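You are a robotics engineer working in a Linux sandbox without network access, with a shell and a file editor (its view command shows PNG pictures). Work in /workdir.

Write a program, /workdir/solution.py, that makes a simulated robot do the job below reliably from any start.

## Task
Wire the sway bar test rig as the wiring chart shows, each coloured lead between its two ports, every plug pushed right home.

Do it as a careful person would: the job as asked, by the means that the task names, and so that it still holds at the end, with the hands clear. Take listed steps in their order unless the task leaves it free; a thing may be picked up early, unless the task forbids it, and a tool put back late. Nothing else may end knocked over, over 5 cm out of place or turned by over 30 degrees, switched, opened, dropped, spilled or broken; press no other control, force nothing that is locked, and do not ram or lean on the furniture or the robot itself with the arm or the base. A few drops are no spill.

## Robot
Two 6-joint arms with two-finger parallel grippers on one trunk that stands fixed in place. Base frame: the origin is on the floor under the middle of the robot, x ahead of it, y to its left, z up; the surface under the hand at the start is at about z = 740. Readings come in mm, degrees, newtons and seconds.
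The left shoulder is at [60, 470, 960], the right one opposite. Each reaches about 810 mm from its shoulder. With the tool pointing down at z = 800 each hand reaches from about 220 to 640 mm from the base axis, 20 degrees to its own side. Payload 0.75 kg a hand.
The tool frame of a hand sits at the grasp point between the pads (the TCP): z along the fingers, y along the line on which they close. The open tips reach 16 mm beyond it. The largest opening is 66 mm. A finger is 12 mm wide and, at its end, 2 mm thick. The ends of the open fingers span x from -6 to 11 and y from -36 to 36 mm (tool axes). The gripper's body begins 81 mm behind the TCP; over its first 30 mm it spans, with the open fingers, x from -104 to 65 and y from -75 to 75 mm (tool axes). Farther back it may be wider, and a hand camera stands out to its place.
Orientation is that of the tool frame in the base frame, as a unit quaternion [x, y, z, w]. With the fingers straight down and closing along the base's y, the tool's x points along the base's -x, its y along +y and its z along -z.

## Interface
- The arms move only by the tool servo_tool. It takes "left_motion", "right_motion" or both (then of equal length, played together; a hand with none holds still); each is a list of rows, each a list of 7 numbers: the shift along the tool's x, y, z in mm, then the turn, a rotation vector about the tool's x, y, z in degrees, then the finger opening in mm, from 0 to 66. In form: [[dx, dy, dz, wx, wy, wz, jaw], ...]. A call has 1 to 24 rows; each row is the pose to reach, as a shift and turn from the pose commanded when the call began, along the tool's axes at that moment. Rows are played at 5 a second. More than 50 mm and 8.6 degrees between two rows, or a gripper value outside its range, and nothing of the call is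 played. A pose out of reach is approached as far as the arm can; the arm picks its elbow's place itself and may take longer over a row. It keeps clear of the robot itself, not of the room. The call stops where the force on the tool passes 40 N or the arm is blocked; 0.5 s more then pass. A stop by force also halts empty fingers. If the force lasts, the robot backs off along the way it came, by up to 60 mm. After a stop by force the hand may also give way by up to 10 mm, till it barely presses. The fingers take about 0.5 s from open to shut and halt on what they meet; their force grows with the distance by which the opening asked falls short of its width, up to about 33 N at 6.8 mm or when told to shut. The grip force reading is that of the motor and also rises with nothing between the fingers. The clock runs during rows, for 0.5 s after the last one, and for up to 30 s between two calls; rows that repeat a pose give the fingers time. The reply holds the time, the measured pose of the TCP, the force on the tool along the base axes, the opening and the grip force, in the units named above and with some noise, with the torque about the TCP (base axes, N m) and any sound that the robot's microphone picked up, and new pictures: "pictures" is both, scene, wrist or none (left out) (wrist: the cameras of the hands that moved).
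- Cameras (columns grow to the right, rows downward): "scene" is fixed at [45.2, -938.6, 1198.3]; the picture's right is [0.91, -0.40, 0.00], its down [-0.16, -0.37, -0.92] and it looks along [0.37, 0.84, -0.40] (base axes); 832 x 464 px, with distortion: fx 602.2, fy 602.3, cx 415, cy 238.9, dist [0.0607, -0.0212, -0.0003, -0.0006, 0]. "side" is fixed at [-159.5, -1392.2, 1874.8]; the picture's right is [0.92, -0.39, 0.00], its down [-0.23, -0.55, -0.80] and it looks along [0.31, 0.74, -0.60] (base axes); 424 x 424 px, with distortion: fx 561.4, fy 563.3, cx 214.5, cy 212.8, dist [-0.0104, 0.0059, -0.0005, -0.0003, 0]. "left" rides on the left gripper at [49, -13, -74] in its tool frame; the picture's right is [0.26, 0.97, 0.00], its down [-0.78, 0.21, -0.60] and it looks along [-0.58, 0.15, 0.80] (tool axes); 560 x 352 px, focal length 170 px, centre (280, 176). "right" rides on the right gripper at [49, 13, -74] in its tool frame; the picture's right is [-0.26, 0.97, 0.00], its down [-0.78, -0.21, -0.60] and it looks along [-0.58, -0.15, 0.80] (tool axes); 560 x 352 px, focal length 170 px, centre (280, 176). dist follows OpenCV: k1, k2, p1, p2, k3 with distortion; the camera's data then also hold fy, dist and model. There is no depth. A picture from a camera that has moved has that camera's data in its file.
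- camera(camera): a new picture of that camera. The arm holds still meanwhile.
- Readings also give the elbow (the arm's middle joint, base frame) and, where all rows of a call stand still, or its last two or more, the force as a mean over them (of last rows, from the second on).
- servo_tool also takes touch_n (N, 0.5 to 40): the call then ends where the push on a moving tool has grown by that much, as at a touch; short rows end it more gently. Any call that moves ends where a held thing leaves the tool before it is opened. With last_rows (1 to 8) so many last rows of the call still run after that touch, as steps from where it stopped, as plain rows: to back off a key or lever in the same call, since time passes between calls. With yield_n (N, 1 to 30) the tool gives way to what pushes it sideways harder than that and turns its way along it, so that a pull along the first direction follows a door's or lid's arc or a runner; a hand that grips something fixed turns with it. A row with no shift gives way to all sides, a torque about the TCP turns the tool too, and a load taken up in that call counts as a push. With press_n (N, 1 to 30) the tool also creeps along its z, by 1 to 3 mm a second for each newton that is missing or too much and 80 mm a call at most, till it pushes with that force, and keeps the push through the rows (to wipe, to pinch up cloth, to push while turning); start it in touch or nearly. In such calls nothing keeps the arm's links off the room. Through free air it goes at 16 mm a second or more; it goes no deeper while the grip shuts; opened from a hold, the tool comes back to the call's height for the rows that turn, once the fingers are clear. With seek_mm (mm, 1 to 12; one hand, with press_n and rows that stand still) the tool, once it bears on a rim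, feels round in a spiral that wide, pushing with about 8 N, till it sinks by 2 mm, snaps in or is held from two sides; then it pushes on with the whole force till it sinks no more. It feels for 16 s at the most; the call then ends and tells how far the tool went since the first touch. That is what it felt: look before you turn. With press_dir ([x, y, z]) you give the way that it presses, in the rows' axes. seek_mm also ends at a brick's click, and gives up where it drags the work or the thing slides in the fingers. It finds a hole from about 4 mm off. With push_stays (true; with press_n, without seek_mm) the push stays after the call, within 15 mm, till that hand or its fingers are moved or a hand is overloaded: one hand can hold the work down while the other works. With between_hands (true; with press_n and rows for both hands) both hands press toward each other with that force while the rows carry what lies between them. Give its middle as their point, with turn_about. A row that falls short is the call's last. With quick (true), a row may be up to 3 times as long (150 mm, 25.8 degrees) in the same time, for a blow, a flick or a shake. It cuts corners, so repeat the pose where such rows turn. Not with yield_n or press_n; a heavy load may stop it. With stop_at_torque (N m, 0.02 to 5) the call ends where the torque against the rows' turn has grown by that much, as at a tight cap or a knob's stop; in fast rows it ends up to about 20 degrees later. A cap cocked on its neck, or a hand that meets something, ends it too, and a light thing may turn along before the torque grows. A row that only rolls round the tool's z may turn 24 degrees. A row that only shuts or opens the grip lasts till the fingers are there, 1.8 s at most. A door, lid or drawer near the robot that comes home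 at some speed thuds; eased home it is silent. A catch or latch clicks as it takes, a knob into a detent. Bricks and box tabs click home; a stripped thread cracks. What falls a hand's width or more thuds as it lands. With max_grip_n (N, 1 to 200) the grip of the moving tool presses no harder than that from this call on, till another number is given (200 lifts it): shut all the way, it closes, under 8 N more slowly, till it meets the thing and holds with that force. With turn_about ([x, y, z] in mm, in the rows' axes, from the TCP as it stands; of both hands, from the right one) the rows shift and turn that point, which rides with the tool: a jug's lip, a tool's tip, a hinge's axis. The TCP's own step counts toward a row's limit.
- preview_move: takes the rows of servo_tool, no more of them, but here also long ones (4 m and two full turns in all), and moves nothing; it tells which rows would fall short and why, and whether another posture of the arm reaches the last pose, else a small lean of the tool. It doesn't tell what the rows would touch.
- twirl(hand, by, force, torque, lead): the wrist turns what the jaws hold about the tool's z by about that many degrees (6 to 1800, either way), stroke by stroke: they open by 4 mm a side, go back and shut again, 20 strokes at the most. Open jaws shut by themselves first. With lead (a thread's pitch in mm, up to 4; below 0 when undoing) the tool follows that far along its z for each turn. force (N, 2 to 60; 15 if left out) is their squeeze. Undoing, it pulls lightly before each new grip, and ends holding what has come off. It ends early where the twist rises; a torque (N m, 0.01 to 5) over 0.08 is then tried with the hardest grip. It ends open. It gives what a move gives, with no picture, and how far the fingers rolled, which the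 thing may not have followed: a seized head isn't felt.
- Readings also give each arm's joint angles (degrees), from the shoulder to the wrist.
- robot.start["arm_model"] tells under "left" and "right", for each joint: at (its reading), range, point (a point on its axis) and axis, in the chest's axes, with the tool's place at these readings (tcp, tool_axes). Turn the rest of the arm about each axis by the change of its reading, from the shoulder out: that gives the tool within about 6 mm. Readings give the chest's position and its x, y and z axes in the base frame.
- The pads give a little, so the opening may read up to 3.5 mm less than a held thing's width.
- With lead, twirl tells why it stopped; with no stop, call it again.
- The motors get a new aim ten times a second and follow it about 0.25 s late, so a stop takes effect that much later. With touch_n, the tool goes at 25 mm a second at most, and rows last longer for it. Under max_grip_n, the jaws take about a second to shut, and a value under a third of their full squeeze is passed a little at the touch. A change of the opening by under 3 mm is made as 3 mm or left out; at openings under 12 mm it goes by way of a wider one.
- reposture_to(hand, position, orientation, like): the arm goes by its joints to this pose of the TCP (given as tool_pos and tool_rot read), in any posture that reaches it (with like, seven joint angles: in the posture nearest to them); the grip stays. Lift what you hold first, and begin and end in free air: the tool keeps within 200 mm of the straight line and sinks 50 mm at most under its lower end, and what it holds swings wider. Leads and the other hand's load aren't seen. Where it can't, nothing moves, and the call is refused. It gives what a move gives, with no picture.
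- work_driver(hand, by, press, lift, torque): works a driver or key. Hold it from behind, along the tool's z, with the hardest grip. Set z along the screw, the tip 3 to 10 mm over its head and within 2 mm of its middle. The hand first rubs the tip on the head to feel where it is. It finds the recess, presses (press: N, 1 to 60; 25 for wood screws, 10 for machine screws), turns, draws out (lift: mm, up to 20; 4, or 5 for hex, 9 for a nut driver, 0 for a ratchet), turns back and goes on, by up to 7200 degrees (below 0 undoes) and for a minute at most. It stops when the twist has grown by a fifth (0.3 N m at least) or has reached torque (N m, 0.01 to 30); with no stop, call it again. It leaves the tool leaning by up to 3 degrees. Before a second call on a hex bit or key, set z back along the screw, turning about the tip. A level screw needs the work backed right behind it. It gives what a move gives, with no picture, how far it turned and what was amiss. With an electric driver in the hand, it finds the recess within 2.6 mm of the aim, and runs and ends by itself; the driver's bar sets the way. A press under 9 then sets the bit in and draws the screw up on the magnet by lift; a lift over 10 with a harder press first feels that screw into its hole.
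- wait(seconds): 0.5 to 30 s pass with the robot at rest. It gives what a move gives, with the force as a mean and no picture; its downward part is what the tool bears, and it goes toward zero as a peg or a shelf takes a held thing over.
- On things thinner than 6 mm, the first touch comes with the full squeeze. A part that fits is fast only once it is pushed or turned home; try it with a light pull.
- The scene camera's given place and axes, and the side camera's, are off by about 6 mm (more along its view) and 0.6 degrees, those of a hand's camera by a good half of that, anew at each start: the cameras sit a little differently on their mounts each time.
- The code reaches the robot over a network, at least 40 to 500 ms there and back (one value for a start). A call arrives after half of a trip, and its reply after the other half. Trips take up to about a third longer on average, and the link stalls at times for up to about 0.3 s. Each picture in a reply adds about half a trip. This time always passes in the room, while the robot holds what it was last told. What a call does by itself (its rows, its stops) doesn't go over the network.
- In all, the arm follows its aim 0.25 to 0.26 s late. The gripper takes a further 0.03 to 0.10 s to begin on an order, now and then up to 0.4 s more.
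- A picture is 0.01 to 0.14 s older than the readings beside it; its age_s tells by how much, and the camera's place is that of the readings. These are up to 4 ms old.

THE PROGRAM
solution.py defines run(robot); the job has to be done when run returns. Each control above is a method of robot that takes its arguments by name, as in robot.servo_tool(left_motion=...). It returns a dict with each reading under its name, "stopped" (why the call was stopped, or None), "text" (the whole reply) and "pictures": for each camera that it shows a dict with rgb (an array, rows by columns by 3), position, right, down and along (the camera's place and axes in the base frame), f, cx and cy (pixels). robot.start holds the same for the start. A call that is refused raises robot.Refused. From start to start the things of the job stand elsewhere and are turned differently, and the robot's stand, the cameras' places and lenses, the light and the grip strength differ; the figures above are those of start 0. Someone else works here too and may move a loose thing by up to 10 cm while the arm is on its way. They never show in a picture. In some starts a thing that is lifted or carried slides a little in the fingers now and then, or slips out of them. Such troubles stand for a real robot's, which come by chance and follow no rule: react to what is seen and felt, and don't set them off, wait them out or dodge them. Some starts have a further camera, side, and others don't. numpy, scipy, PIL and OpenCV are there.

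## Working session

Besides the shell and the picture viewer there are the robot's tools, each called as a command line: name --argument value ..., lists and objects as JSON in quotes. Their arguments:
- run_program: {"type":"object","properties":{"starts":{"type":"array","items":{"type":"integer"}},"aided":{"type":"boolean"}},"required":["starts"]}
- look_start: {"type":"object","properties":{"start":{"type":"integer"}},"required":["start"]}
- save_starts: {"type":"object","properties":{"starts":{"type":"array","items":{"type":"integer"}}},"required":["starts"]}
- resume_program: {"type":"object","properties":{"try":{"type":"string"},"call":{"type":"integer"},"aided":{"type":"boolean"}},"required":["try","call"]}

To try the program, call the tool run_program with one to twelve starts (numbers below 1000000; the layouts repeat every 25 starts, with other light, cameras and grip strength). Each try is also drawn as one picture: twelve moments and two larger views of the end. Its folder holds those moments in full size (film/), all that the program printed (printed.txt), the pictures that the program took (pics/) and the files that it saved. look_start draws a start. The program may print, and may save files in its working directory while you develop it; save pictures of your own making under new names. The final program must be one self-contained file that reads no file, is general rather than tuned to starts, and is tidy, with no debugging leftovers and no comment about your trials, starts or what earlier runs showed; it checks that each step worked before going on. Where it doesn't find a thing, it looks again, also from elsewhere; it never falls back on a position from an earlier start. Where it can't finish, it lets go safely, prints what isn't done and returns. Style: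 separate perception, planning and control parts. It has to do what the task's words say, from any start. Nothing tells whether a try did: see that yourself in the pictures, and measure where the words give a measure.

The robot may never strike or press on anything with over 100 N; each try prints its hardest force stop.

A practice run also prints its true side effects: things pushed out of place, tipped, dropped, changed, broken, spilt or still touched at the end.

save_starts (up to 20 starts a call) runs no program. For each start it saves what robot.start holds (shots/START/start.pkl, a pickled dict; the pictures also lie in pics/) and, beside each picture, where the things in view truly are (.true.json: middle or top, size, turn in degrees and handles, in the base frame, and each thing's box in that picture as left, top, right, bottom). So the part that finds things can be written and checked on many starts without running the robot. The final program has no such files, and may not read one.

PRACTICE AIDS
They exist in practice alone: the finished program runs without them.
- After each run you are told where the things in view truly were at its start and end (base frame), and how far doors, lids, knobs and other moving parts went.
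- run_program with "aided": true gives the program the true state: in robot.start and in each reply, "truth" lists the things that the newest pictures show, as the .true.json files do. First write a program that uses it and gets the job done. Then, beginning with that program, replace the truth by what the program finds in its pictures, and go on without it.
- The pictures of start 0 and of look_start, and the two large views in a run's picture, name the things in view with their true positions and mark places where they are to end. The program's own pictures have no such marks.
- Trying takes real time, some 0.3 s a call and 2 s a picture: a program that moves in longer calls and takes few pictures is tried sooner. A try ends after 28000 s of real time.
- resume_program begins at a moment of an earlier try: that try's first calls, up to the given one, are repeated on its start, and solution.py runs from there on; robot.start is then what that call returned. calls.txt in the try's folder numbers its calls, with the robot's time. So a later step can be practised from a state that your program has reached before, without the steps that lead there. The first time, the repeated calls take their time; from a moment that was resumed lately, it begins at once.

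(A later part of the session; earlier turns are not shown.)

```bash
cd /workdir; ls; wc -l src/*; cat src/d_plan.py
```

```text
build.sh
dev
pics
runs
shots
solution.py
src
start0
  127 src/a_geometry.py
  210 src/b_calib.py
  315 src/c_plugs.py
   63 src/c_wiring.py
  398 src/d_plan.py
   26 src/dbg.py
  282 src/e_arm.py
  443 src/f_job.py
 1864 total
# ======================================================================================
# Planning
# ======================================================================================

EASY_POSTURE = np.array([35.0, 25, 90, 0, 65, 35])
COMFORT = np.array([[-70, 120], [-60, 66], [22, 152], [-130, 130], [14, 120], [-165, 165]])
OPEN, PAD_DEPTH, BODY_END = 66.0, 10.0, -16.0
CORD_LENGTH, CARRY_HEIGHT, DRAW_LIFT = 340.0, 70.0, 20.0
MOST_LAYOUTS, MOST_DRAWS = 5, 6  # for each lead
USUAL_HOLD = (hand_pose(-4 * X) @ Pose(-PAD_DEPTH * Z)).inverse()  # a plug's pose in the tool's frame
RIG_SKIN = np.array([[x, y, z] for y in np.arange(-334, 335, 6.0)
                     for x, z in [(0, z) for z in range(-35, 40, 6)] + [(x, 40) for x in range(0, 91, 10)]])
PLUG_TOP = box_corners(range(-16, 13, 4), (-7, 0, 7), [7])
PLUG_SKIN = np.concatenate([PLUG_TOP, PLUG_TOP - 14 * Z, box_corners(range(-44, -16, 4), (-3, 3), [3])])


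def comfortable(joints):
    return ((joints > COMFORT[:, 0]) & (joints < COMFORT[:, 1])).all()


def reaches(calibration, tool):
    """Whether an arm takes a tool pose well clear of its limits."""
    if length(tool @ (-200 * Z) - calibration.kinematics.points[1]) > 630:
        return False
    joints = calibration.joints(tool, EASY_POSTURE)
    return comfortable(joints) and length(calibration.tool(joints).p - tool.p) < 0.5


def clearance(tool, opening, points):
    """About how far the hand stays from some points."""
    local = tool.inverse() @ points
    x, y, z = local.T
    up = 16 - z
    fingers = np.max([-up, abs(x - 2) - np.minimum(6 + 0.36 * up, 28), 0.9 * (abs(y) - opening / 2 - 3 - 0.45 * up)], 0)
    body = np.max([z + 81, abs(x + 20) - 85, abs(y) - 75], 0)
    return np.min([fingers, body, length(local - (49, 0, -74)) - 30], initial=np.inf)


def headroom(held):
    """How far the fingers stay off the rig's top edge when a plug that they hold so is home; below 0, they meet it."""
    return clearance(at_socket(Pose(), 6) @ held.inverse(), 14, RIG_SKIN)


def count_alike(plug, plugs, reach=20.0):
    return sum(other.colour == plug.colour and length(other.pose.p - plug.pose.p) < reach for other in plugs)


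@dataclass
class Seat:
    """What is known of a plug in its socket."""

    snapped: bool = False  # it was heard to snap in, and has not shown well out since
    home: bool = False     # and nothing casts doubt on its being right home
    seen: bool = False     # it was looked at since its cord may last have been pulled
    depth: float = None    # how deep its pin shows


@dataclass
class Bench:
    """What is known of the work."""

    rig: Pose
    wiring: list = None                                # each socket's colour
    order: tuple = COLOURS                             # in which the leads are to be wired
    loose: list = field(default_factory=list)          # the plugs on the table
    filled: dict = field(default_factory=dict)         # the sockets that hold their plug, each with its Seat
    presses: Counter = field(default_factory=Counter)  # how often each socket's plug was gripped anew
    layouts: Counter = field(default_factory=Counter)  # how often a plug of each colour was laid out
    mishaps: Counter = field(default_factory=Counter)  # how often a move with a plug of each colour went wrong
    failed: list = field(default_factory=list)         # the plugs, as they lay, that could not be taken up
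    drawn: list = field(default_factory=list)          # the plugs, as they lay, that were to be drawn out by their cord

    def unfinished(self):
        return [socket for socket in range(12) if not self.filled.get(socket, Seat()).home]

    def obstacles(self):
        seated = [at_socket(self.rig, socket) @ PLUG_SKIN for socket in self.filled]
        return np.concatenate([self.rig @ RIG_SKIN, *seated])

    def sockets(self, colour):
        return [socket for socket in range(12) if self.wiring[socket] == colour]

    def wired(self):
        return [colour for colour in COLOURS if not self.empty(colour)]

    def empty(self, colour):
        return [socket for socket in self.sockets(colour) if socket not in self.filled]

    def anchors(self, colour):
        """Where a lead's cord hangs on a plug in the rig."""
        return [at_socket(self.rig, socket) @ (-PIN_TIP * X) for socket in self.filled if self.wiring[socket] == colour]

    def doubt(self, place, hard):
        """Notes that the leads which run past a place may have been pulled. After a hard pull, a look won't do."""
        y = (self.rig.inverse() @ place)[1]
        for socket, seat in self.filled.items():
            upper, lower = SOCKET_Y[self.sockets(self.wiring[socket])]
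            if lower - 50 < y < upper + 50:
                seat.seen, seat.home = False, seat.home and not hard

    def missing(self):
        """How many plugs are neither in a socket nor known to lie somewhere."""
        return 12 - len(self.filled) - len(self.loose)

    def failures(self, plug):
        return count_alike(plug, self.failed)

    def may_draw(self, plug):
        return count_alike(plug, self.drawn) < 2 and count_alike(plug, self.drawn, np.inf) < MOST_DRAWS

    def view(self, picture):
        """A view of the table, without the plugs that stick in the rig."""
        return View(picture, self.rig, [at_socket(self.rig, socket) @ PLUG_SPACE for socket in self.filled])

    def sticks_in_rig(self, plug, view):
        """Whether a plug that seems to lie at the rig's foot sticks in a socket; if so, that is noted."""
        for socket in self.empty(plug.colour):
            near = length((at_socket(self.rig, socket).p - plug.pose.p)[:2]) < 25 and self.presses[socket] < 3
            depth = near and seated_depth(View(view.picture, self.rig), plug.colour, self.rig, socket)
            if depth and depth > 6:
                dbg("STICKS", socket, depth)
                self.filled[socket] = Seat(depth=depth)
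                return True
        return False

    def update(self, view):
        """Replaces what was known of the loose plugs in a view by what it shows."""
        loose = []
        for colour in filter(self.empty, COLOURS):
            found = [plug for plug in find_plugs(view, colour, self.rig) if not self.sticks_in_rig(plug, view)]
            found += [replace(plug, match=0.98 * plug.match)
                      for plug in self.loose if plug.colour == colour and not view.shows_well(plug.pose)]
            found = sorted(distinct(found), key=lambda plug: 0.05 * self.failures(plug) - plug.trust)
            loose += found[:len(self.empty(colour))]
        self.loose = distinct(loose)


def plan_look(arm, point, distance=115.0, heading=0.0):
    """A tool pose from which the hand's camera sees a point of the table from high above, or None."""
    for tilt, roll in ((0, 0), (10, 0), (20, 0), (10, 12), (20, 12), (10, 24), (20, 24), (30, 24)):
        axes = hand_pose(point, heading, tilt, -arm.sign * roll)
        tool = axes @ Pose((-8, 0, -distance / -axes.R[2, 2]))
        if reaches(arm.calibration, tool):
            return tool
    return None


@dataclass
class Grip:
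    """A firm grip has the plug's body, pin forward; any other only serves to lay the plug out better."""

    tool: Pose
    opening: float
    cost: float = 0.0
    firm: bool = True
    crowded: bool = False                           # something lies beside the plug, between the fingers
    up: np.ndarray = field(default_factory=Z.copy)  # the way from which the fingers come


def grip_pose(plug_pose, rig, tilt, along=-4.0, lift=0.0, swing=0.0, roll=0.0):
    """The tool pose for a place along a plug, with the fingers' ends at least `lift` over the table."""
    tool = plug_pose @ hand_pose(along * X, swing, tilt, roll) @ Pose(-PAD_DEPTH * Z)
    lowest = (tool @ box_corners((-3, 8), (-8, 8), [16]))[:, 2].min()
    return tool.shifted(max(0, table_height(rig) + lift - lowest) * Z)


def grip_places(plug, bench):
    """Places along a plug for the fingers, the best first, as (cost, along, opening, crowded).

    After a failure the fingers try another place, and after more they take the boot.
    """
    places, failures = [], bench.failures(plug)
    others = [other.pose @ PLUG_TOP for other in bench.loose if length(other.pose.p - plug.pose.p) > 12]
    x, y, _ = (plug.pose.inverse() @ np.reshape(others, (-1, 3))).T
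    for along, opening in [*itertools.product((-4, -7, -1, -10, 2, 5), (26, 20)), (-22, 20), (-22, 15)]:
        level = abs(AROUND_X - along) <= 8
        on_top = plug.clutter[level & (abs(AROUND_Y) <= 5)].mean()
        beside = plug.clutter[level & (abs(AROUND_Y) > 8) & (abs(AROUND_Y) <= opening / 2 + 3)].mean()
        meets_plug = ((abs(x - along) < 8) & (abs(y) < opening / 2 + 4)).any()
        cost = 6 * on_top + 4 * beside + 6 * meets_plug + 0.03 * abs(along + 4) + 0.1 * (opening < 26)
        places.append((cost + (failures if along > BODY_END else 1.5), along, opening, beside > 0.08))
    places.sort()
    return [place for place in places if failures % 2 == 0 or abs(place[1] - places[0][1]) > 5]


def plan_grip(arm, plug, bench):
    """The best grip on a loose plug, or None. Where a cord lies beside it, the fingers stay over that cord."""
    obstacles, places = bench.obstacles(), grip_places(plug, bench)
    obstacles = obstacles[length(obstacles - plug.pose.p) < 200]
    for swing, roll in itertools.product((0, 180), (0, 18, -18)):
        tilts = [tilt for tilt in (20, 10, 30, 0, 40, -10)
                 if reaches(arm.calibration, grip_pose(plug.pose, bench.rig, tilt, -4, 10, swing, roll))]
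        up, grips = (plug.pose @ hand_pose(0 * X, swing, 0, roll)).R @ -Z, []
        for (cost, along, opening, crowded), tilt in itertools.product(places, tilts):
            on_body = along > BODY_END
            tool = grip_pose(plug.pose, bench.rig, tilt, along, 4.0 * (crowded and on_body), swing, roll)
            room = 3 if swing or roll else headroom(tool.inverse() @ plug.pose)
            firm = on_body and not (swing or roll) and 0 <= tilt <= 30 and room > -7
            grips += [Grip(tool, opening, cost + 0.08 * max(0, 3 - room) + 0.5 * (not firm), firm, crowded, up)]
        for grip in sorted(grips, key=lambda grip: grip.cost):
            if min(clearance(grip.tool.shifted(height * up), grip.opening, obstacles) for height in (0, 15, 30)) > 1.5:
                return grip
    return None


def plan_roll(arm, socket, held, rig):
    """The least roll about its pin with which an arm brings a held plug home in a socket, or None."""
    for roll in -arm.sign * np.array([0, 8, 16, 22, 28]):
        if reaches(arm.calibration, at_socket(rig, socket, PIN_LENGTH + 8, roll) @ held.inverse()):
            return roll
    return None


def burial(place, socket, rig):
    """How far, from 0 to 1, a place on the table lies under a socket's plug and the raised part of its cord."""
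    x, y, _ = rig.inverse() @ place - SOCKETS[socket]
    return np.exp(-(y / 36) ** 4) * ramp(x, -135, -70)


def in_loop(place, colour, bench):
    """How far, from 0 to 1, a place lies within the loop that a wired lead forms with the rig."""
    (x, y, _), (upper, lower) = bench.rig.inverse() @ place, SOCKET_Y[bench.sockets(colour)]
    return ramp(x, -175, -140) * ramp(min(upper - y, y - lower), -35, -10)


def caught(place, colour, wired, bench):
    """How far, from 0 to 1, a plug of one colour at a place is caught once the lead of another is wired.

    It is caught under that lead's plugs, and in its loop if it must go to a socket outside, which would hook its cord.
    """
    first, last = bench.sockets(wired)
    leaves = any(not first < socket < last for socket in bench.empty(colour))
    return max(leaves * in_loop(place, wired, bench), burial(place, first, bench.rig), burial(place, last, bench.rig))


def plan_order(bench):
    """The order of the leads that catches the fewest plugs. Begun ones come first, and the rest isn't changed idly."""
    harm = Counter({(first, later): 0.1 for later, first in itertools.combinations(bench.order, 2)})
    for plug, first in itertools.product(bench.loose, COLOURS):
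        harm[first, plug.colour] += caught(plug.pose.p, plug.colour, first, bench)
    empty = {colour: len(bench.empty(colour)) for colour in COLOURS}
    return min(itertools.permutations(COLOURS), key=lambda order: (
        [empty[colour] for colour in order], sum(harm[pair] for pair in itertools.combinations(order, 2))))


def awkwardness(plug, socket, bench):
    """How much a plug's way to a socket would twist its lead, or drag or cover its loose twin."""
    twin = next((other.pose.p for other in bench.loose if other.colour == plug.colour and other is not plug), None)
    if twin is None:
        return 0.0
    seated, on_the_left = at_socket(bench.rig, socket).p, plug.pose.p[1] > twin[1]
    swaps_ends = on_the_left != (socket == bench.sockets(plug.colour)[0])
    passes_twin = on_the_left != (seated[1] > twin[1])
    return length(twin - seated) / 250 + 1.0 * swaps_ends + 1.5 * passes_twin + 5 * burial(twin, socket, bench.rig)


@dataclass
class Move:
    """An arm takes a plug to a socket, or lays it out on the table for a taker; with neither, it draws it out."""

    cost: float
    arm: object
    plug: Plug
    socket: int = None
    taker: object = None


def grip_options(arms, plugs, bench, busy):
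    """The ways to take up any of some plugs, as (cost, arm, plug, grip).

    A plug that is hard to grip, or caught by a wired lead, is rather drawn out by its cord; then the grip is None.
    """
    for plug in plugs:
        grips = {arm: grip for arm in arms if (grip := plan_grip(arm, plug, bench))}
        risk = 0.5 * bench.failures(plug) + 2 * (1 - plug.trust)
        trapped = any(caught(plug.pose.p, plug.colour, colour, bench) > 0.6 for colour in bench.wired())
        if bench.may_draw(plug) and (trapped or all(grip.cost > 1.8 for grip in grips.values())):
            yield risk + 1.5, max(arms, key=lambda arm: arm.sign * plug.pose.p[1]), plug, None
        else:
            yield from ((risk + grip.cost + 0.2 * (arm is not busy), arm, plug, grip) for arm, grip in grips.items())


def plan_lead(arms, colour, bench, busy):
    """The best next move of a lead's own, or None."""
    moves, options = [], grip_options(arms, [plug for plug in bench.loose if plug.colour == colour], bench, busy)
    for (cost, arm, plug, grip), socket in itertools.product(options, bench.empty(colour)):
        cost += awkwardness(plug, socket, bench)
        rolls = {taker: plan_roll(taker, socket, USUAL_HOLD, bench.rig) for taker in arms}
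        if not (grip and grip.firm):
            moves.append(Move(cost + 2.5, arm, plug, taker=grip and arm))
        elif rolls[arm] is not None:
            moves.append(Move(cost + abs(rolls[arm]) / 40, arm, plug, socket))
        else:
            moves += [Move(cost + 2.5, arm, plug, taker=taker) for taker in arms if rolls[taker] is not None]
    return min(moves, key=lambda move: move.cost, default=None)


def plan_move(arms, bench, busy):
    """The next move, or None. The leads are wired one by one, and what each would catch is first laid aside."""
    bench.order = plan_order(bench)
    colours = sorted(bench.order, key=lambda colour: bench.mishaps[colour] // 8)
    move = next(filter(None, (plan_lead(arms, colour, bench, busy) for colour in colours)), None)
    if move is None or move.socket is None:
        return move

    def in_the_way(plug):
        if plug is move.plug or bench.failures(plug) >= 3 or bench.layouts[plug.colour] >= MOST_LAYOUTS:
            return False
        if plug.colour == move.plug.colour:
            return burial(plug.pose.p, move.socket, bench.rig) > 0.4
        return caught(plug.pose.p, plug.colour, move.plug.colour, bench) > 0.4

    clearings = [Move(cost + 3 * (not (grip and grip.firm)), arm, plug, taker=grip and arm)
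                 for cost, arm, plug, grip in grip_options(arms, filter(in_the_way, bench.loose), bench, busy)]
    return min(clearings, key=lambda move: move.cost, default=move)


def plan_draw(arms, plug, cord, bench):
    """How a plug is drawn out to a clear place on its cord: the arm, its grip there and the tool's shift; or None."""
    rig, obstacles, options = bench.rig, bench.obstacles(), []
    for (place, way, clutter), swerve, share in itertools.product(cord, (0, 30, -30, 60, -60), (1, 0.7, 0.4)):
        shift = -share * (way + 25) * lying(place.p, place.heading + swerve).R[:, 0]
        slack = [CORD_LENGTH - way - length(place.p + shift - anchor) for anchor in bench.anchors(plug.colour)]
        passed = np.linspace(place.p, place.p + shift, 3)
        loops = sum(max(in_loop(point, colour, bench) for point in passed) for colour in bench.wired())
        cost = 3 * clutter + way / 150 + abs(swerve) / 60 + 2 * (1 - share) + 1.5 * loops
        cost += count_alike(plug, bench.drawn) * ramp(way, 90, 60)
        if clutter < 0.7 and min(slack, default=1) > 0:
            options.append((cost, place, shift))
    for _, place, shift in sorted(options, key=lambda option: option[0])[:60]:
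        for tilt, swing, arm in itertools.product((10, 0, 20), (0, 180), arms):
            tool = grip_pose(place, rig, tilt, 0, -1.5, swing)
            if all(reaches(arm.calibration, pose) and clearance(pose, 20, obstacles) > 4
                   for pose in (tool, tool.shifted(shift + DRAW_LIFT * Z))):
                return arm, Grip(tool, 20), shift
    return None


def plan_place(move, bench):
    """About where a plug is laid out: each further time nearer to its taker's side, since its cord draws it back."""
    y = move.plug.pose.p[1] if move.taker is move.arm else 60 * move.taker.sign
    further = 20 * (bench.layouts[move.plug.colour] % 4)
    return np.array([bench.rig.p[0] - 150, y + np.clip(200 * move.taker.sign - y, -further, further)])


def plan_spot(arm, taker, held, bench, view, near):
    """Where an arm lays a held plug on bare table so that `taker` can grip it: the tool's pose, or None.

    Where its twin sticks in the rig, the plug points away from that, since its cord would turn it so anyway,
    and lies so far off that the cord has no slack to curl in.
    """
    rig, obstacles, anchors = bench.rig, bench.obstacles(), bench.anchors(held.colour)
    xs, ys = rig.p[0] + np.arange(-230, -50.0, 2), near[1] + np.arange(-130, 131.0, 2)
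    busy = 1 - view.from_above(~view.hidden * (1 - view.things), xs, ys, table_height(rig) + 2)
    busy = 8 * cv2.GaussianBlur(busy, (0, 0), 6) + 12 * cv2.GaussianBlur(busy, (0, 0), 13)
    spots, earlier = [], bench.order[:bench.order.index(held.colour)]
    for i, j in itertools.product(range(0, len(xs), 5), range(0, len(ys), 5)):
        place = np.array([xs[i], ys[j], table_height(rig) + PLUG_HALF_WIDTH])
        cost = busy[i, j] + length(place[:2] - near) / (200 if taker is arm else 70)
        cost += 3 * ramp(rig.p[0] - xs[i], 135, 60) + 0.5 * ramp(rig.p[0] - xs[i], 200, 230)
        cost += sum(ramp(length(plug.pose.p - place), 70, 30) for plug in bench.loose)
        cost += 3 * max((in_loop(place + 15 * X, colour, bench) for colour in earlier), default=0)
        for slack in (CORD_LENGTH - length(place - anchor) for anchor in anchors):
            cost += ramp(slack, 70, 160) + 10 * ramp(slack, 35, 0)
        easy = sum(np.clip((place[1] - anchor[1]) / 3, -45, 45) for anchor in anchors)
        spots += [(cost + abs(heading - easy) / 60, *place, heading) for heading in (0, 25, -25, 45, -45, 80, -80)]
    for _, *place, heading in sorted(spots)[:2000]:
        pose = lying(place, heading)
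        if all(any(reaches(taker.calibration, grip_pose(pose.shifted(aside * Y), rig, tilt)) for tilt in (20, 10, 0))
               for aside in (-25, 25)):
            for roll in (0, 10, 20):
                tool = (pose @ Pose((1 + roll / 5) * Z, turn(-arm.sign * roll * X))) @ held.pose.inverse()
                if reaches(arm.calibration, tool) and clearance(tool, 30, obstacles) > 8:
                    return tool
    return None


def plan_carry(start, held, goal, bench):
    """The tool's way with a plug: back out from under what lies on its front, up, and along behind the sockets."""
    rig, plug, path = bench.rig, start @ held, [start]
    if plug.p[2] < rig.p[2] - 15:
        low = start.shifted(5 * Z)
        buried = any(burial(plug.p, socket, rig) > 0.2 for socket in bench.filled)
        out = buried * max(0, (rig.inverse() @ plug @ (PIN_TIP * X))[0] + 50) * X
        ways = [low.shifted(-way) for way in (25 * unit(plug.R[:, 0] * [1, 1, 0]) + out, out)]
        path = [low] + [way for way in ways if clearance(way, 14, bench.obstacles()) > 3 and way.p[0] <= low.p[0]][:1]
    start, level, back = path[-1], table_height(rig) + CARRY_HEIGHT, rig.p[0] - 82
    path += [start.shifted(max(0, level - 15 - start.p[2]) * Z)]
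    return path + [Pose((min(pose.p[0], back), pose.p[1], level), pose.R) for pose in (start, goal)] + [goal]


def plan_retreat(tool, held, path, rig):
    """The way back along a path on which a plug has snagged, and on along the table, out from under any cord."""
    passed = path[:max(1, np.argmin([length(pose.p - tool.p) for pose in path]))]
    plug = passed[0] @ held
    low = passed[0].shifted(min(0, table_height(rig) + PLUG_HALF_WIDTH + 4 - plug.p[2]) * Z)
    return passed[::-1] + [low], low.shifted(-np.clip(plug.p[0] - rig.p[0] + 160, 0, 90) * X)
```

```bash
cd /workdir; cat src/f_job.py
```

```text
# ======================================================================================
# The job
# ======================================================================================

SEARCH_PLANE = lying((545, -100, 775), 0)  # upright across the table; the first pictures are searched on it
# Hand poses for pictures, for the left arm; the right one mirrors them. Place, heading, tilt:
FAR_LOOKS = ((400, 60, 900, 0, 50), (390, 130, 900, -5, 45), (400, 0, 890, -10, 50))
# Share of the way out to the rig's end, distance from its face, height, heading, tilt, roll:
NEAR_LOOKS = ((1.0, 65, 850, -15, 45, 0), (1.0, 70, 805, 15, 20, 0), (0.8, 65, 860, 0, 45, 20),
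              (0.4, 65, 830, 15, 20, 0), (0.2, 70, 830, -30, 5, 0), (0.1, 80, 820, 0, 25, -20),
              (0.0, 65, 860, -15, 45, 0))
# Place in the rig's frame, tilt:
CHART_LOOKS = ((0, -30, 290, 62), (-40, 30, 280, 60), (-40, -100, 280, 60), (-80, -30, 250, 60), (-110, -30, 190, 60))
# By how much each further round of pictures is taken from elsewhere.
ELSEWHERE = np.array([(0, 0, 0), (-25, 45, 20), (-10, -45, 10), (-45, 20, 40), (0, 80, 25)], float)
MOST_STEPS = 100
MOST_PRESSES = {False: 6, True: 3}  # in a row, of a plug that has not, or has, snapped in


class Job:
    def __init__(self, robot):
        self.arms = [Arm(robot, side) for side in SIDES]
        self.bench = Bench(SEARCH_PLANE)
        self.busy = None  # the arm that is over the table
        self.held = None  # the plug that it holds, with its pose in the tool's frame
        self.way = None   # the tool poses by which it has carried that plug
        self.surveys = 0
        self.missed = 0   # how many plugs the last survey did not find
        self.idle = 0     # how many surveys in a row have shown nothing to do
        self.snag_force = 20  # what pull ends a carry; it grows with each, since the joints' friction shows in it

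    # ---- Looking ----

    def park(self, arm):
        arm.jaw = OPEN
        arm.travel(arm.raised(880), hand_pose((330, 380 * arm.sign, 980), tilt=10))

    def use(self, arm):
        """Clears the table for an arm."""
        if self.busy not in (arm, None):
            self.park(self.busy)
        self.busy = arm

    def look_from(self, arm, place, heading, tilt, roll=0):
        """A list of one picture, with the fingers tilted as far toward `tilt` as the arm allows; else of none."""
        for less in (0, 8, 16, 24):
            tool = hand_pose(place, heading, tilt - less, roll)
            if reaches(arm.calibration, tool):
                self.use(arm)
                arm.travel(tool)
                return [arm.look()]
        dbg("unreachable look", arm.side, place)
        return []

    def look_at(self, arm, *points, distance=115.0):
        """A picture from above of the first of some points of the table that the arm can get one of, or None."""
        for point in points:
            tool = plan_look(arm, np.r_[point[:2], table_height(self.bench.rig)], distance)
            if tool:
                self.use(arm)
                arm.jaw = OPEN
                arm.travel(arm.raised(), tool)
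                return arm.look()
        return None

    def fit_rig(self, pictures, edges, least):
        """Fits the rig and the arms to the rings in the pictures, if that explains so many rings for each arm."""
        sightings, rig = [], self.bench.rig
        for arm in self.arms:
            for picture in map(arm.calibration.place, pictures[arm]):
                rings = find_rings(picture, rig)
                named = (name_rings_by_place if edges else name_rings_by_pattern)(picture, rings, rig)
                sightings += [(arm.side, picture, named)] * bool(named)
        fitted, rig = adjust({arm.side: arm.calibration for arm in self.arms}, rig, sightings, edges)
        explained = Counter()
        for side, picture, named in sightings:
            explained[side] += count_explained(picture, named, rig, fitted[side])
        dbg("rings", [(side[0], len(named)) for side, _, named in sightings], dict(explained), rig.p, rig.heading)
        if min(explained[side] for side in SIDES) < least:
            return False
        self.bench.rig = rig
        for arm in self.arms:
            arm.calibration = fitted[arm.side]
        return True

    def find_rig(self, pictures):
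        for shift in ELSEWHERE:
            for arm, (x, y, z, heading, tilt) in itertools.product(self.arms, FAR_LOOKS):
                pictures[arm] += self.look_from(arm, (x, y * arm.sign, z) + shift, heading * arm.sign, tilt)
            if self.fit_rig(pictures, {}, least=12):
                return
        raise Setback("the rig was not found")

    def calibrate(self, pictures):
        """Learns from close pictures of the rig where each arm's tool and camera truly are."""
        for shift in ELSEWHERE:
            rig = self.bench.rig
            for arm, (share, back, z, heading, tilt, roll) in itertools.product(self.arms[::-1], NEAR_LOOKS):
                inner, outer = 30 * arm.sign, (rig @ SOCKETS[0 if arm.sign > 0 else 11])[1]
                place = (rig.p[0] - back, inner + share * (outer - inner), z) + shift
                pictures[arm] += self.look_from(arm, place, heading * arm.sign, tilt, roll * arm.sign)
            edges = {arm.side: (pictures[arm][0], find_finger_edges(pictures[arm])) for arm in self.arms}
            if self.fit_rig(pictures, edges, least=25) and self.fit_rig(pictures, edges, least=40):
                dbg_cal(self)
                return
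        raise Setback("the sockets were not seen well enough")

    def find_wiring(self):
        rig = self.bench.rig
        arm = self.arms[int(rig.p[1] < 0)]
        for shift, (*place, tilt) in itertools.product(ELSEWHERE[:3], CHART_LOOKS):
            for picture in self.look_from(arm, rig @ place + shift * [1, 1, 0], 0, tilt):
                self.bench.wiring = read_chart(picture, rig)
            if self.bench.wiring:
                return
        raise Setback("the chart could not be read")

    def survey(self):
        """Looks the table over for the loose plugs, each time from other places."""
        bench, shift = self.bench, ELSEWHERE[self.surveys % len(ELSEWHERE)]
        self.surveys += 1
        for row, y in enumerate((-330, -150, 20, 170, 340)[::-self.busy.sign]):
            for x in (-160, -70)[::(-1) ** row]:
                point = bench.rig @ (x, y, 0) + shift
                picture = self.look_at(self.arms[int(point[1] < 0)], point, distance=130)
                if picture:
                    bench.update(bench.view(picture))
        self.missed = bench.missing()
        dbg("survey", [(p.colour, p.pose.p[:2].round().tolist(), round(p.pose.heading), round(p.trust, 2)) for p in bench.loose])

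    def look_again(self, arm, point):
        """Looks at the loose plugs round a point from right above it, since they may have moved."""
        picture = self.look_at(arm, point)
        if picture:
            self.bench.update(self.bench.view(picture))

    def hover(self, arm, grip):
        """Brings the fingers over a grip's place. Gives the view from there."""
        self.use(arm)
        arm.jaw = 30
        arm.travel(arm.raised(), grip.tool.shifted(80 * grip.up), grip.tool.shifted(38 * grip.up))
        return self.bench.view(arm.look())

    def check_seat(self, socket):
        """Looks at a plug in its socket. One that seems to have come out, even a little, no longer counts as home."""
        bench, seat = self.bench, self.bench.filled[socket]
        point = at_socket(bench.rig, socket).p - 15 * X
        arm = max(self.arms, key=lambda arm: arm.sign * point[1] + 60 * (arm is self.busy))
        picture = self.look_at(arm, *point + ELSEWHERE)
        if picture is None:
            raise Setback("a socket is out of sight")
        bench.update(bench.view(picture))
        seat.seen = True
        before, seat.depth = seat.depth, seated_depth(View(picture, bench.rig), bench.wiring[socket], bench.rig, socket)
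        if ring_shows(picture, bench.rig, socket):
            dbg("  RING SHOWS", socket)
            seat.snapped = seat.home = False
        elif before and seat.depth and seat.depth < min(before, PIN_LENGTH - 1.5) - 3:
            seat.home = False

    # ---- Handling ----

    def pick(self, arm, plug):
        """Takes a loose plug up. Tells whether it is held firmly."""
        try:
            self.held, firm = self.grip_plug(arm, plug)
        except Setback:
            self.bench.failed.append(plug)
            raise
        self.bench.loose = [other for other in self.bench.loose if other is not plug]
        return firm

    def grip_plug(self, arm, plug):
        """Shuts the fingers on a plug after a last look from close by. Gives the held plug and whether it is firm."""
        bench = self.bench
        grip, retry = plan_grip(arm, plug, bench), bench.failures(plug) > 0
        seen = find_again(self.hover(arm, grip), plug, bench.rig)
        if seen is None and not retry:
            raise Setback(f"the {plug.colour} plug does not show from close by")
        seen = seen or plug
        grip = plan_grip(arm, seen, bench) or grip
        dbg("  plug", seen.pose.p, seen.pose.heading, "moved", (plug.pose.inverse() @ seen.pose).p[:2], seen.trust,
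            "grip", (seen.pose.inverse() @ grip.tool @ (PAD_DEPTH * Z))[::2], grip.opening, grip.cost, "" if grip.firm else "LOOSE")
        if grip.cost > 1:
            bench.doubt(seen.pose.p, hard=False)
        close_on(arm, grip)
        by_body = 12 < arm.gap < (13.8 if grip.crowded else 19.2)
        if not (by_body or (arm.holds and (retry or not grip.firm))):
            raise Setback(f"the {plug.colour} plug was not gripped well")
        on_edge = 0.4 * max(0, arm.gap - 13) * by_body  # a plug that lies on an edge is as much higher as it is wider
        return Plug(plug.colour, held_pose(arm.tool, seen.pose.shifted(on_edge * Z))), grip.firm and by_body

    def carry(self, arm, tool):
        """Takes the held plug to a tool pose, feeling for snags."""
        self.way = plan_carry(arm.tool, self.held.pose, tool, self.bench)
        try:
            arm.travel(*self.way, stride=30, touch_n=self.snag_force)
        except Setback:
            self.snag_force = min(self.snag_force + 3, 40)
            raise
        if not arm.holds:
            raise Setback(f"the {self.held.colour} plug has slipped out of the fingers")

    def take_back(self, arm):
        """Takes the held plug back to the table by the way it came, which undoes a snag."""
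        back, away = plan_retreat(arm.tool, self.held.pose, self.way, self.bench.rig)
        dbg("SNAG", arm.tool.p, self.snag_force)
        with suppress(Setback):
            arm.travel(*back, stride=20)
            arm.travel(away, stride=20, touch_n=self.snag_force)
        self.drop_off(arm)

    def drop_off(self, arm):
        """Lets go of the held plug on the table, and sees where it has come to lie."""
        place, self.held, self.way = (arm.tool @ self.held.pose).p, None, None
        let_go(arm, 26)
        self.look_again(arm, place)

    def lay_down(self, arm, taker, near, view):
        """Lays the held plug on a bare spot near a place."""
        tool = plan_spot(arm, taker, self.held, self.bench, view, near)
        if tool is None:
            raise Setback("there is no room to lay a plug down")
        dbg("  spot", (tool @ self.held.pose).p, (tool @ self.held.pose).heading)
        self.carry(arm, tool.shifted(HOVER * Z))
        come_down(arm, tool)
        self.drop_off(arm)

    def lay_out(self, move):
        """Lays a plug where it is in nobody's way and its taker can grip it."""
        arm, bench = move.arm, self.bench
        near = plan_place(move, bench)
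        bench.layouts[move.plug.colour] += 1
        view = bench.view(self.look_at(arm, near, distance=130) or arm.look())
        self.pick(arm, move.plug)
        self.lay_down(arm, move.taker, near, view)

    def draw(self, move):
        """Draws a plug out from under what lies on it, by a clear part of its cord."""
        bench, plug = self.bench, move.plug
        picture = self.look_at(move.arm, *plug.pose @ np.outer((-75, -40, 0), X), distance=130)
        arms = sorted(self.arms, key=lambda arm: arm is not move.arm)
        plan = picture and plan_draw(arms, plug, follow_cord(bench.view(picture), plug), bench)
        bench.drawn += [plug] * (1 if plan else 2)
        if not plan:
            dbg("  no clear cord")
            return
        arm, grip, shift = plan
        dbg("  cord", grip.tool.p, shift)
        grip.tool = find_cord(self.hover(arm, grip), plug.colour, grip.tool)
        if grip.tool is None:
            raise Setback(f"the {plug.colour} cord does not show from close by")
        bench.doubt(plug.pose.p, hard=False)
        close_on(arm, grip)
        if not (arm.holds and arm.gap < 4):
            raise Setback(f"the {plug.colour} cord was not gripped alone")
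        lifted = grip.tool.shifted(DRAW_LIFT * Z)
        arm.travel(lifted, lifted.shifted(shift), stride=20, touch_n=self.snag_force)
        bench.loose = [other for other in bench.loose if other is not plug]
        let_go(arm)
        self.look_again(arm, plug.pose.p + shift)

    def insert(self, move):
        """Takes a plug to its socket, from above so that it gets no cord before its face, and pushes it in.

        Where the fingers would meet the rig before it is home, they only start it, and grip it anew later.
        """
        arm, socket, rig = move.arm, move.socket, self.bench.rig
        firm = self.pick(arm, move.plug)
        roll, room = plan_roll(arm, socket, self.held.pose, rig), headroom(self.held.pose)
        if roll is None or not firm:
            raise Setback("the plug is not held so that it can go in")
        work = Insertion(arm, at_socket(rig, socket, 0, roll), self.held.pose)
        self.carry(arm, work.tool_at(-19).shifted(24 * Z))
        only_start = room < 2.5
        try:
            work.enter()
            work.push_home(*((12, max(CAUGHT_DEPTH, PIN_LENGTH + room - 3)) if only_start else (24, MOST_DEPTH)))
            if not (arm.snapped or (only_start and work.tip[0] > CAUGHT_DEPTH - 1)):
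                raise Setback("the plug did not go in")
        except Setback as setback:
            dbg("  TROUBLE", setback, work.tip)
            if not arm.holds or work.tip[0] < 3:
                raise
            if not arm.snapped and work.draw_out(most=6):
                self.way = None
                raise
            work.stopped = True
        self.leave(arm, socket, Seat(arm.snapped, arm.snapped and not (only_start or work.stopped)))

    def leave(self, arm, socket, seat):
        """Lets go of a plug in a socket, and sees whether it stays there."""
        self.held, self.way, self.bench.filled[socket] = None, None, seat
        let_go(arm, arm.gap + 9)
        self.check_seat(socket)
        if seat.home:
            self.bench.presses[socket] = 0

    def press_again(self, socket):
        """Grips a plug anew that sticks in its socket, and pushes it home; one that won't go is drawn out."""
        bench, seat = self.bench, self.bench.filled[socket]
        bench.presses[socket] += 1
        dbg("PRESS", socket, seat)
        rolls = {arm: plan_roll(arm, socket, USUAL_HOLD, bench.rig) for arm in self.arms}
        arm = min((arm for arm in self.arms if rolls[arm] is not None), key=lambda arm: abs(rolls[arm]))
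        pose = at_socket(bench.rig, socket, np.clip(seat.depth or 11, 8, 14), rolls[arm])
        grip = Grip(pose @ Pose(-2 * X) @ USUAL_HOLD.inverse(), 27, up=pose.R[:, 2])
        self.use(arm)
        arm.jaw = grip.opening
        arm.travel(arm.raised(), grip.tool.shifted(65 * grip.up))
        close_on(arm, grip)
        if arm.gap < 7:
            del bench.filled[socket]
            raise Setback("there is no plug in the socket")
        held = held_pose(arm.tool, pose)
        work = Insertion(arm, at_socket(bench.rig, socket, 0, rolls[arm]), held)
        snapped = work.push_home(most=14 if seat.snapped else 24) or seat.snapped
        if not snapped and bench.presses[socket] % 2 == 0 and work.draw_out(most=21):
            self.held = Plug(bench.wiring[socket], held)
            del bench.filled[socket]
            raise Setback("the plug would not go home")
        self.leave(arm, socket, Seat(snapped, snapped and not work.stopped))

    def put_back(self, arm):
        """Lays the held plug down somewhere near the hand."""
        rig, tool = self.bench.rig, arm.tool
        near = np.array([rig.p[0] - 150, tool.p[1]])
        self.carry(arm, Pose((min(tool.p[0], rig.p[0] - 120), near[1], table_height(rig) + CARRY_HEIGHT), tool.R))
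        self.lay_down(arm, arm, near, self.bench.view(arm.look()))

    def recover(self):
        """Frees the busy hand: it lays down what it holds, and failing that lets go where it is."""
        arm = self.busy
        for _ in range(2):
            if self.held and arm.holds:
                with suppress(Setback):
                    arm.relax()
                    (self.take_back if self.way else self.put_back)(arm)
        self.held = self.way = None
        if arm.jaw < OPEN:
            with suppress(Setback):
                let_go(arm, min(max(arm.gap + 8, 22), OPEN))
        for arm in self.arms:
            while arm.hold_ups:
                self.bench.doubt(arm.hold_ups.pop(), hard=True)

    # ---- The whole ----

    def look_over(self, sockets):
        """Looks at some plugs in the rig once more. Tells whether that has cast doubt on one."""
        before = self.bench.unfinished()
        for socket in sorted(sockets)[::self.busy.sign]:
            self.check_seat(socket)
        return self.bench.unfinished() != before

    def choose_move(self):
        """The best move, chosen anew after a look at its plug; None where there is none."""
        bench, looked = self.bench, []
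        for _ in range(4):
            move = plan_move(self.arms, bench, self.busy)
            if move is None or any(length(move.plug.pose.p - place) < 30 for place in looked[-1:]):
                break
            looked.append(move.plug.pose.p)
            self.look_again(move.arm, move.plug.pose.p)
        return plan_move(self.arms, bench, self.busy)

    def press_next(self, snapped):
        """Presses a plug that isn't known to be home and has, or has not, snapped in. Tells whether there was one."""
        bench = self.bench
        due = [socket for socket, seat in sorted(bench.filled.items())
               if not seat.home and seat.snapped == snapped and bench.presses[socket] < MOST_PRESSES[snapped]]
        if due:
            self.press_again(min(due, key=bench.presses.__getitem__))
        return bool(due)

    def move_next(self):
        """Makes the next move with a loose plug, or looks for one. Tells whether there was anything to try."""
        bench = self.bench
        if len(bench.filled) == 12 or self.idle >= len(ELSEWHERE):
            return False
        if bench.missing() > self.missed:
            self.survey()
        move = self.choose_move()
        self.idle = 0 if move else self.idle + 1
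        if move is None:
            self.survey()
            return True
        dbg("MOVE", move.arm.side, move.plug.colour, move.plug.pose.p[:2], move.socket, "LAYOUT " + move.taker.side if move.taker else "DRAW" if move.socket is None else None, move.cost)
        try:
            (self.lay_out if move.taker else self.draw if move.socket is None else self.insert)(move)
        except Setback:
            bench.mishaps[move.plug.colour] += 1
            raise
        return True

    def wire(self):
        """Plugs that have snapped in but may have been pulled since are pressed last, when nothing else can pull."""
        filled = self.bench.filled
        for _ in range(MOST_STEPS):
            try:
                self.look_over(socket for socket, seat in filled.items() if not seat.seen)
                if not (self.press_next(False) or self.move_next() or self.press_next(True) or self.look_over(filled)):
                    return
            except Setback as setback:
                dbg("SETBACK", setback)
                self.recover()

    def prepare(self):
        for arm in self.arms:
            self.park(arm)
        pictures = {arm: [] for arm in self.arms}
        self.find_rig(pictures)
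        self.calibrate(pictures)
        self.find_wiring()

    def clear_hands(self):
        for arm in self.arms:
            for _ in range(3):
                with suppress(Setback):
                    self.park(arm)
                    break

    def report(self):
        bench = self.bench
        for socket in bench.unfinished():
            state = "is not pushed right home in" if socket in bench.filled else "is missing from"
            print(f"Not done: the {bench.wiring[socket]} plug {state} port {socket + 1} from the left.")
        if not bench.unfinished():
            print("All six leads are wired as the chart shows, and all twelve plugs have snapped home.")

    def run(self):
        try:
            self.prepare()
        except Setback as setback:
            print(f"Not done: no lead is wired, since {setback}.")
        else:
            self.wire()
            self.report()
        self.clear_hands()


def run(robot):
    Job(robot).run()
```

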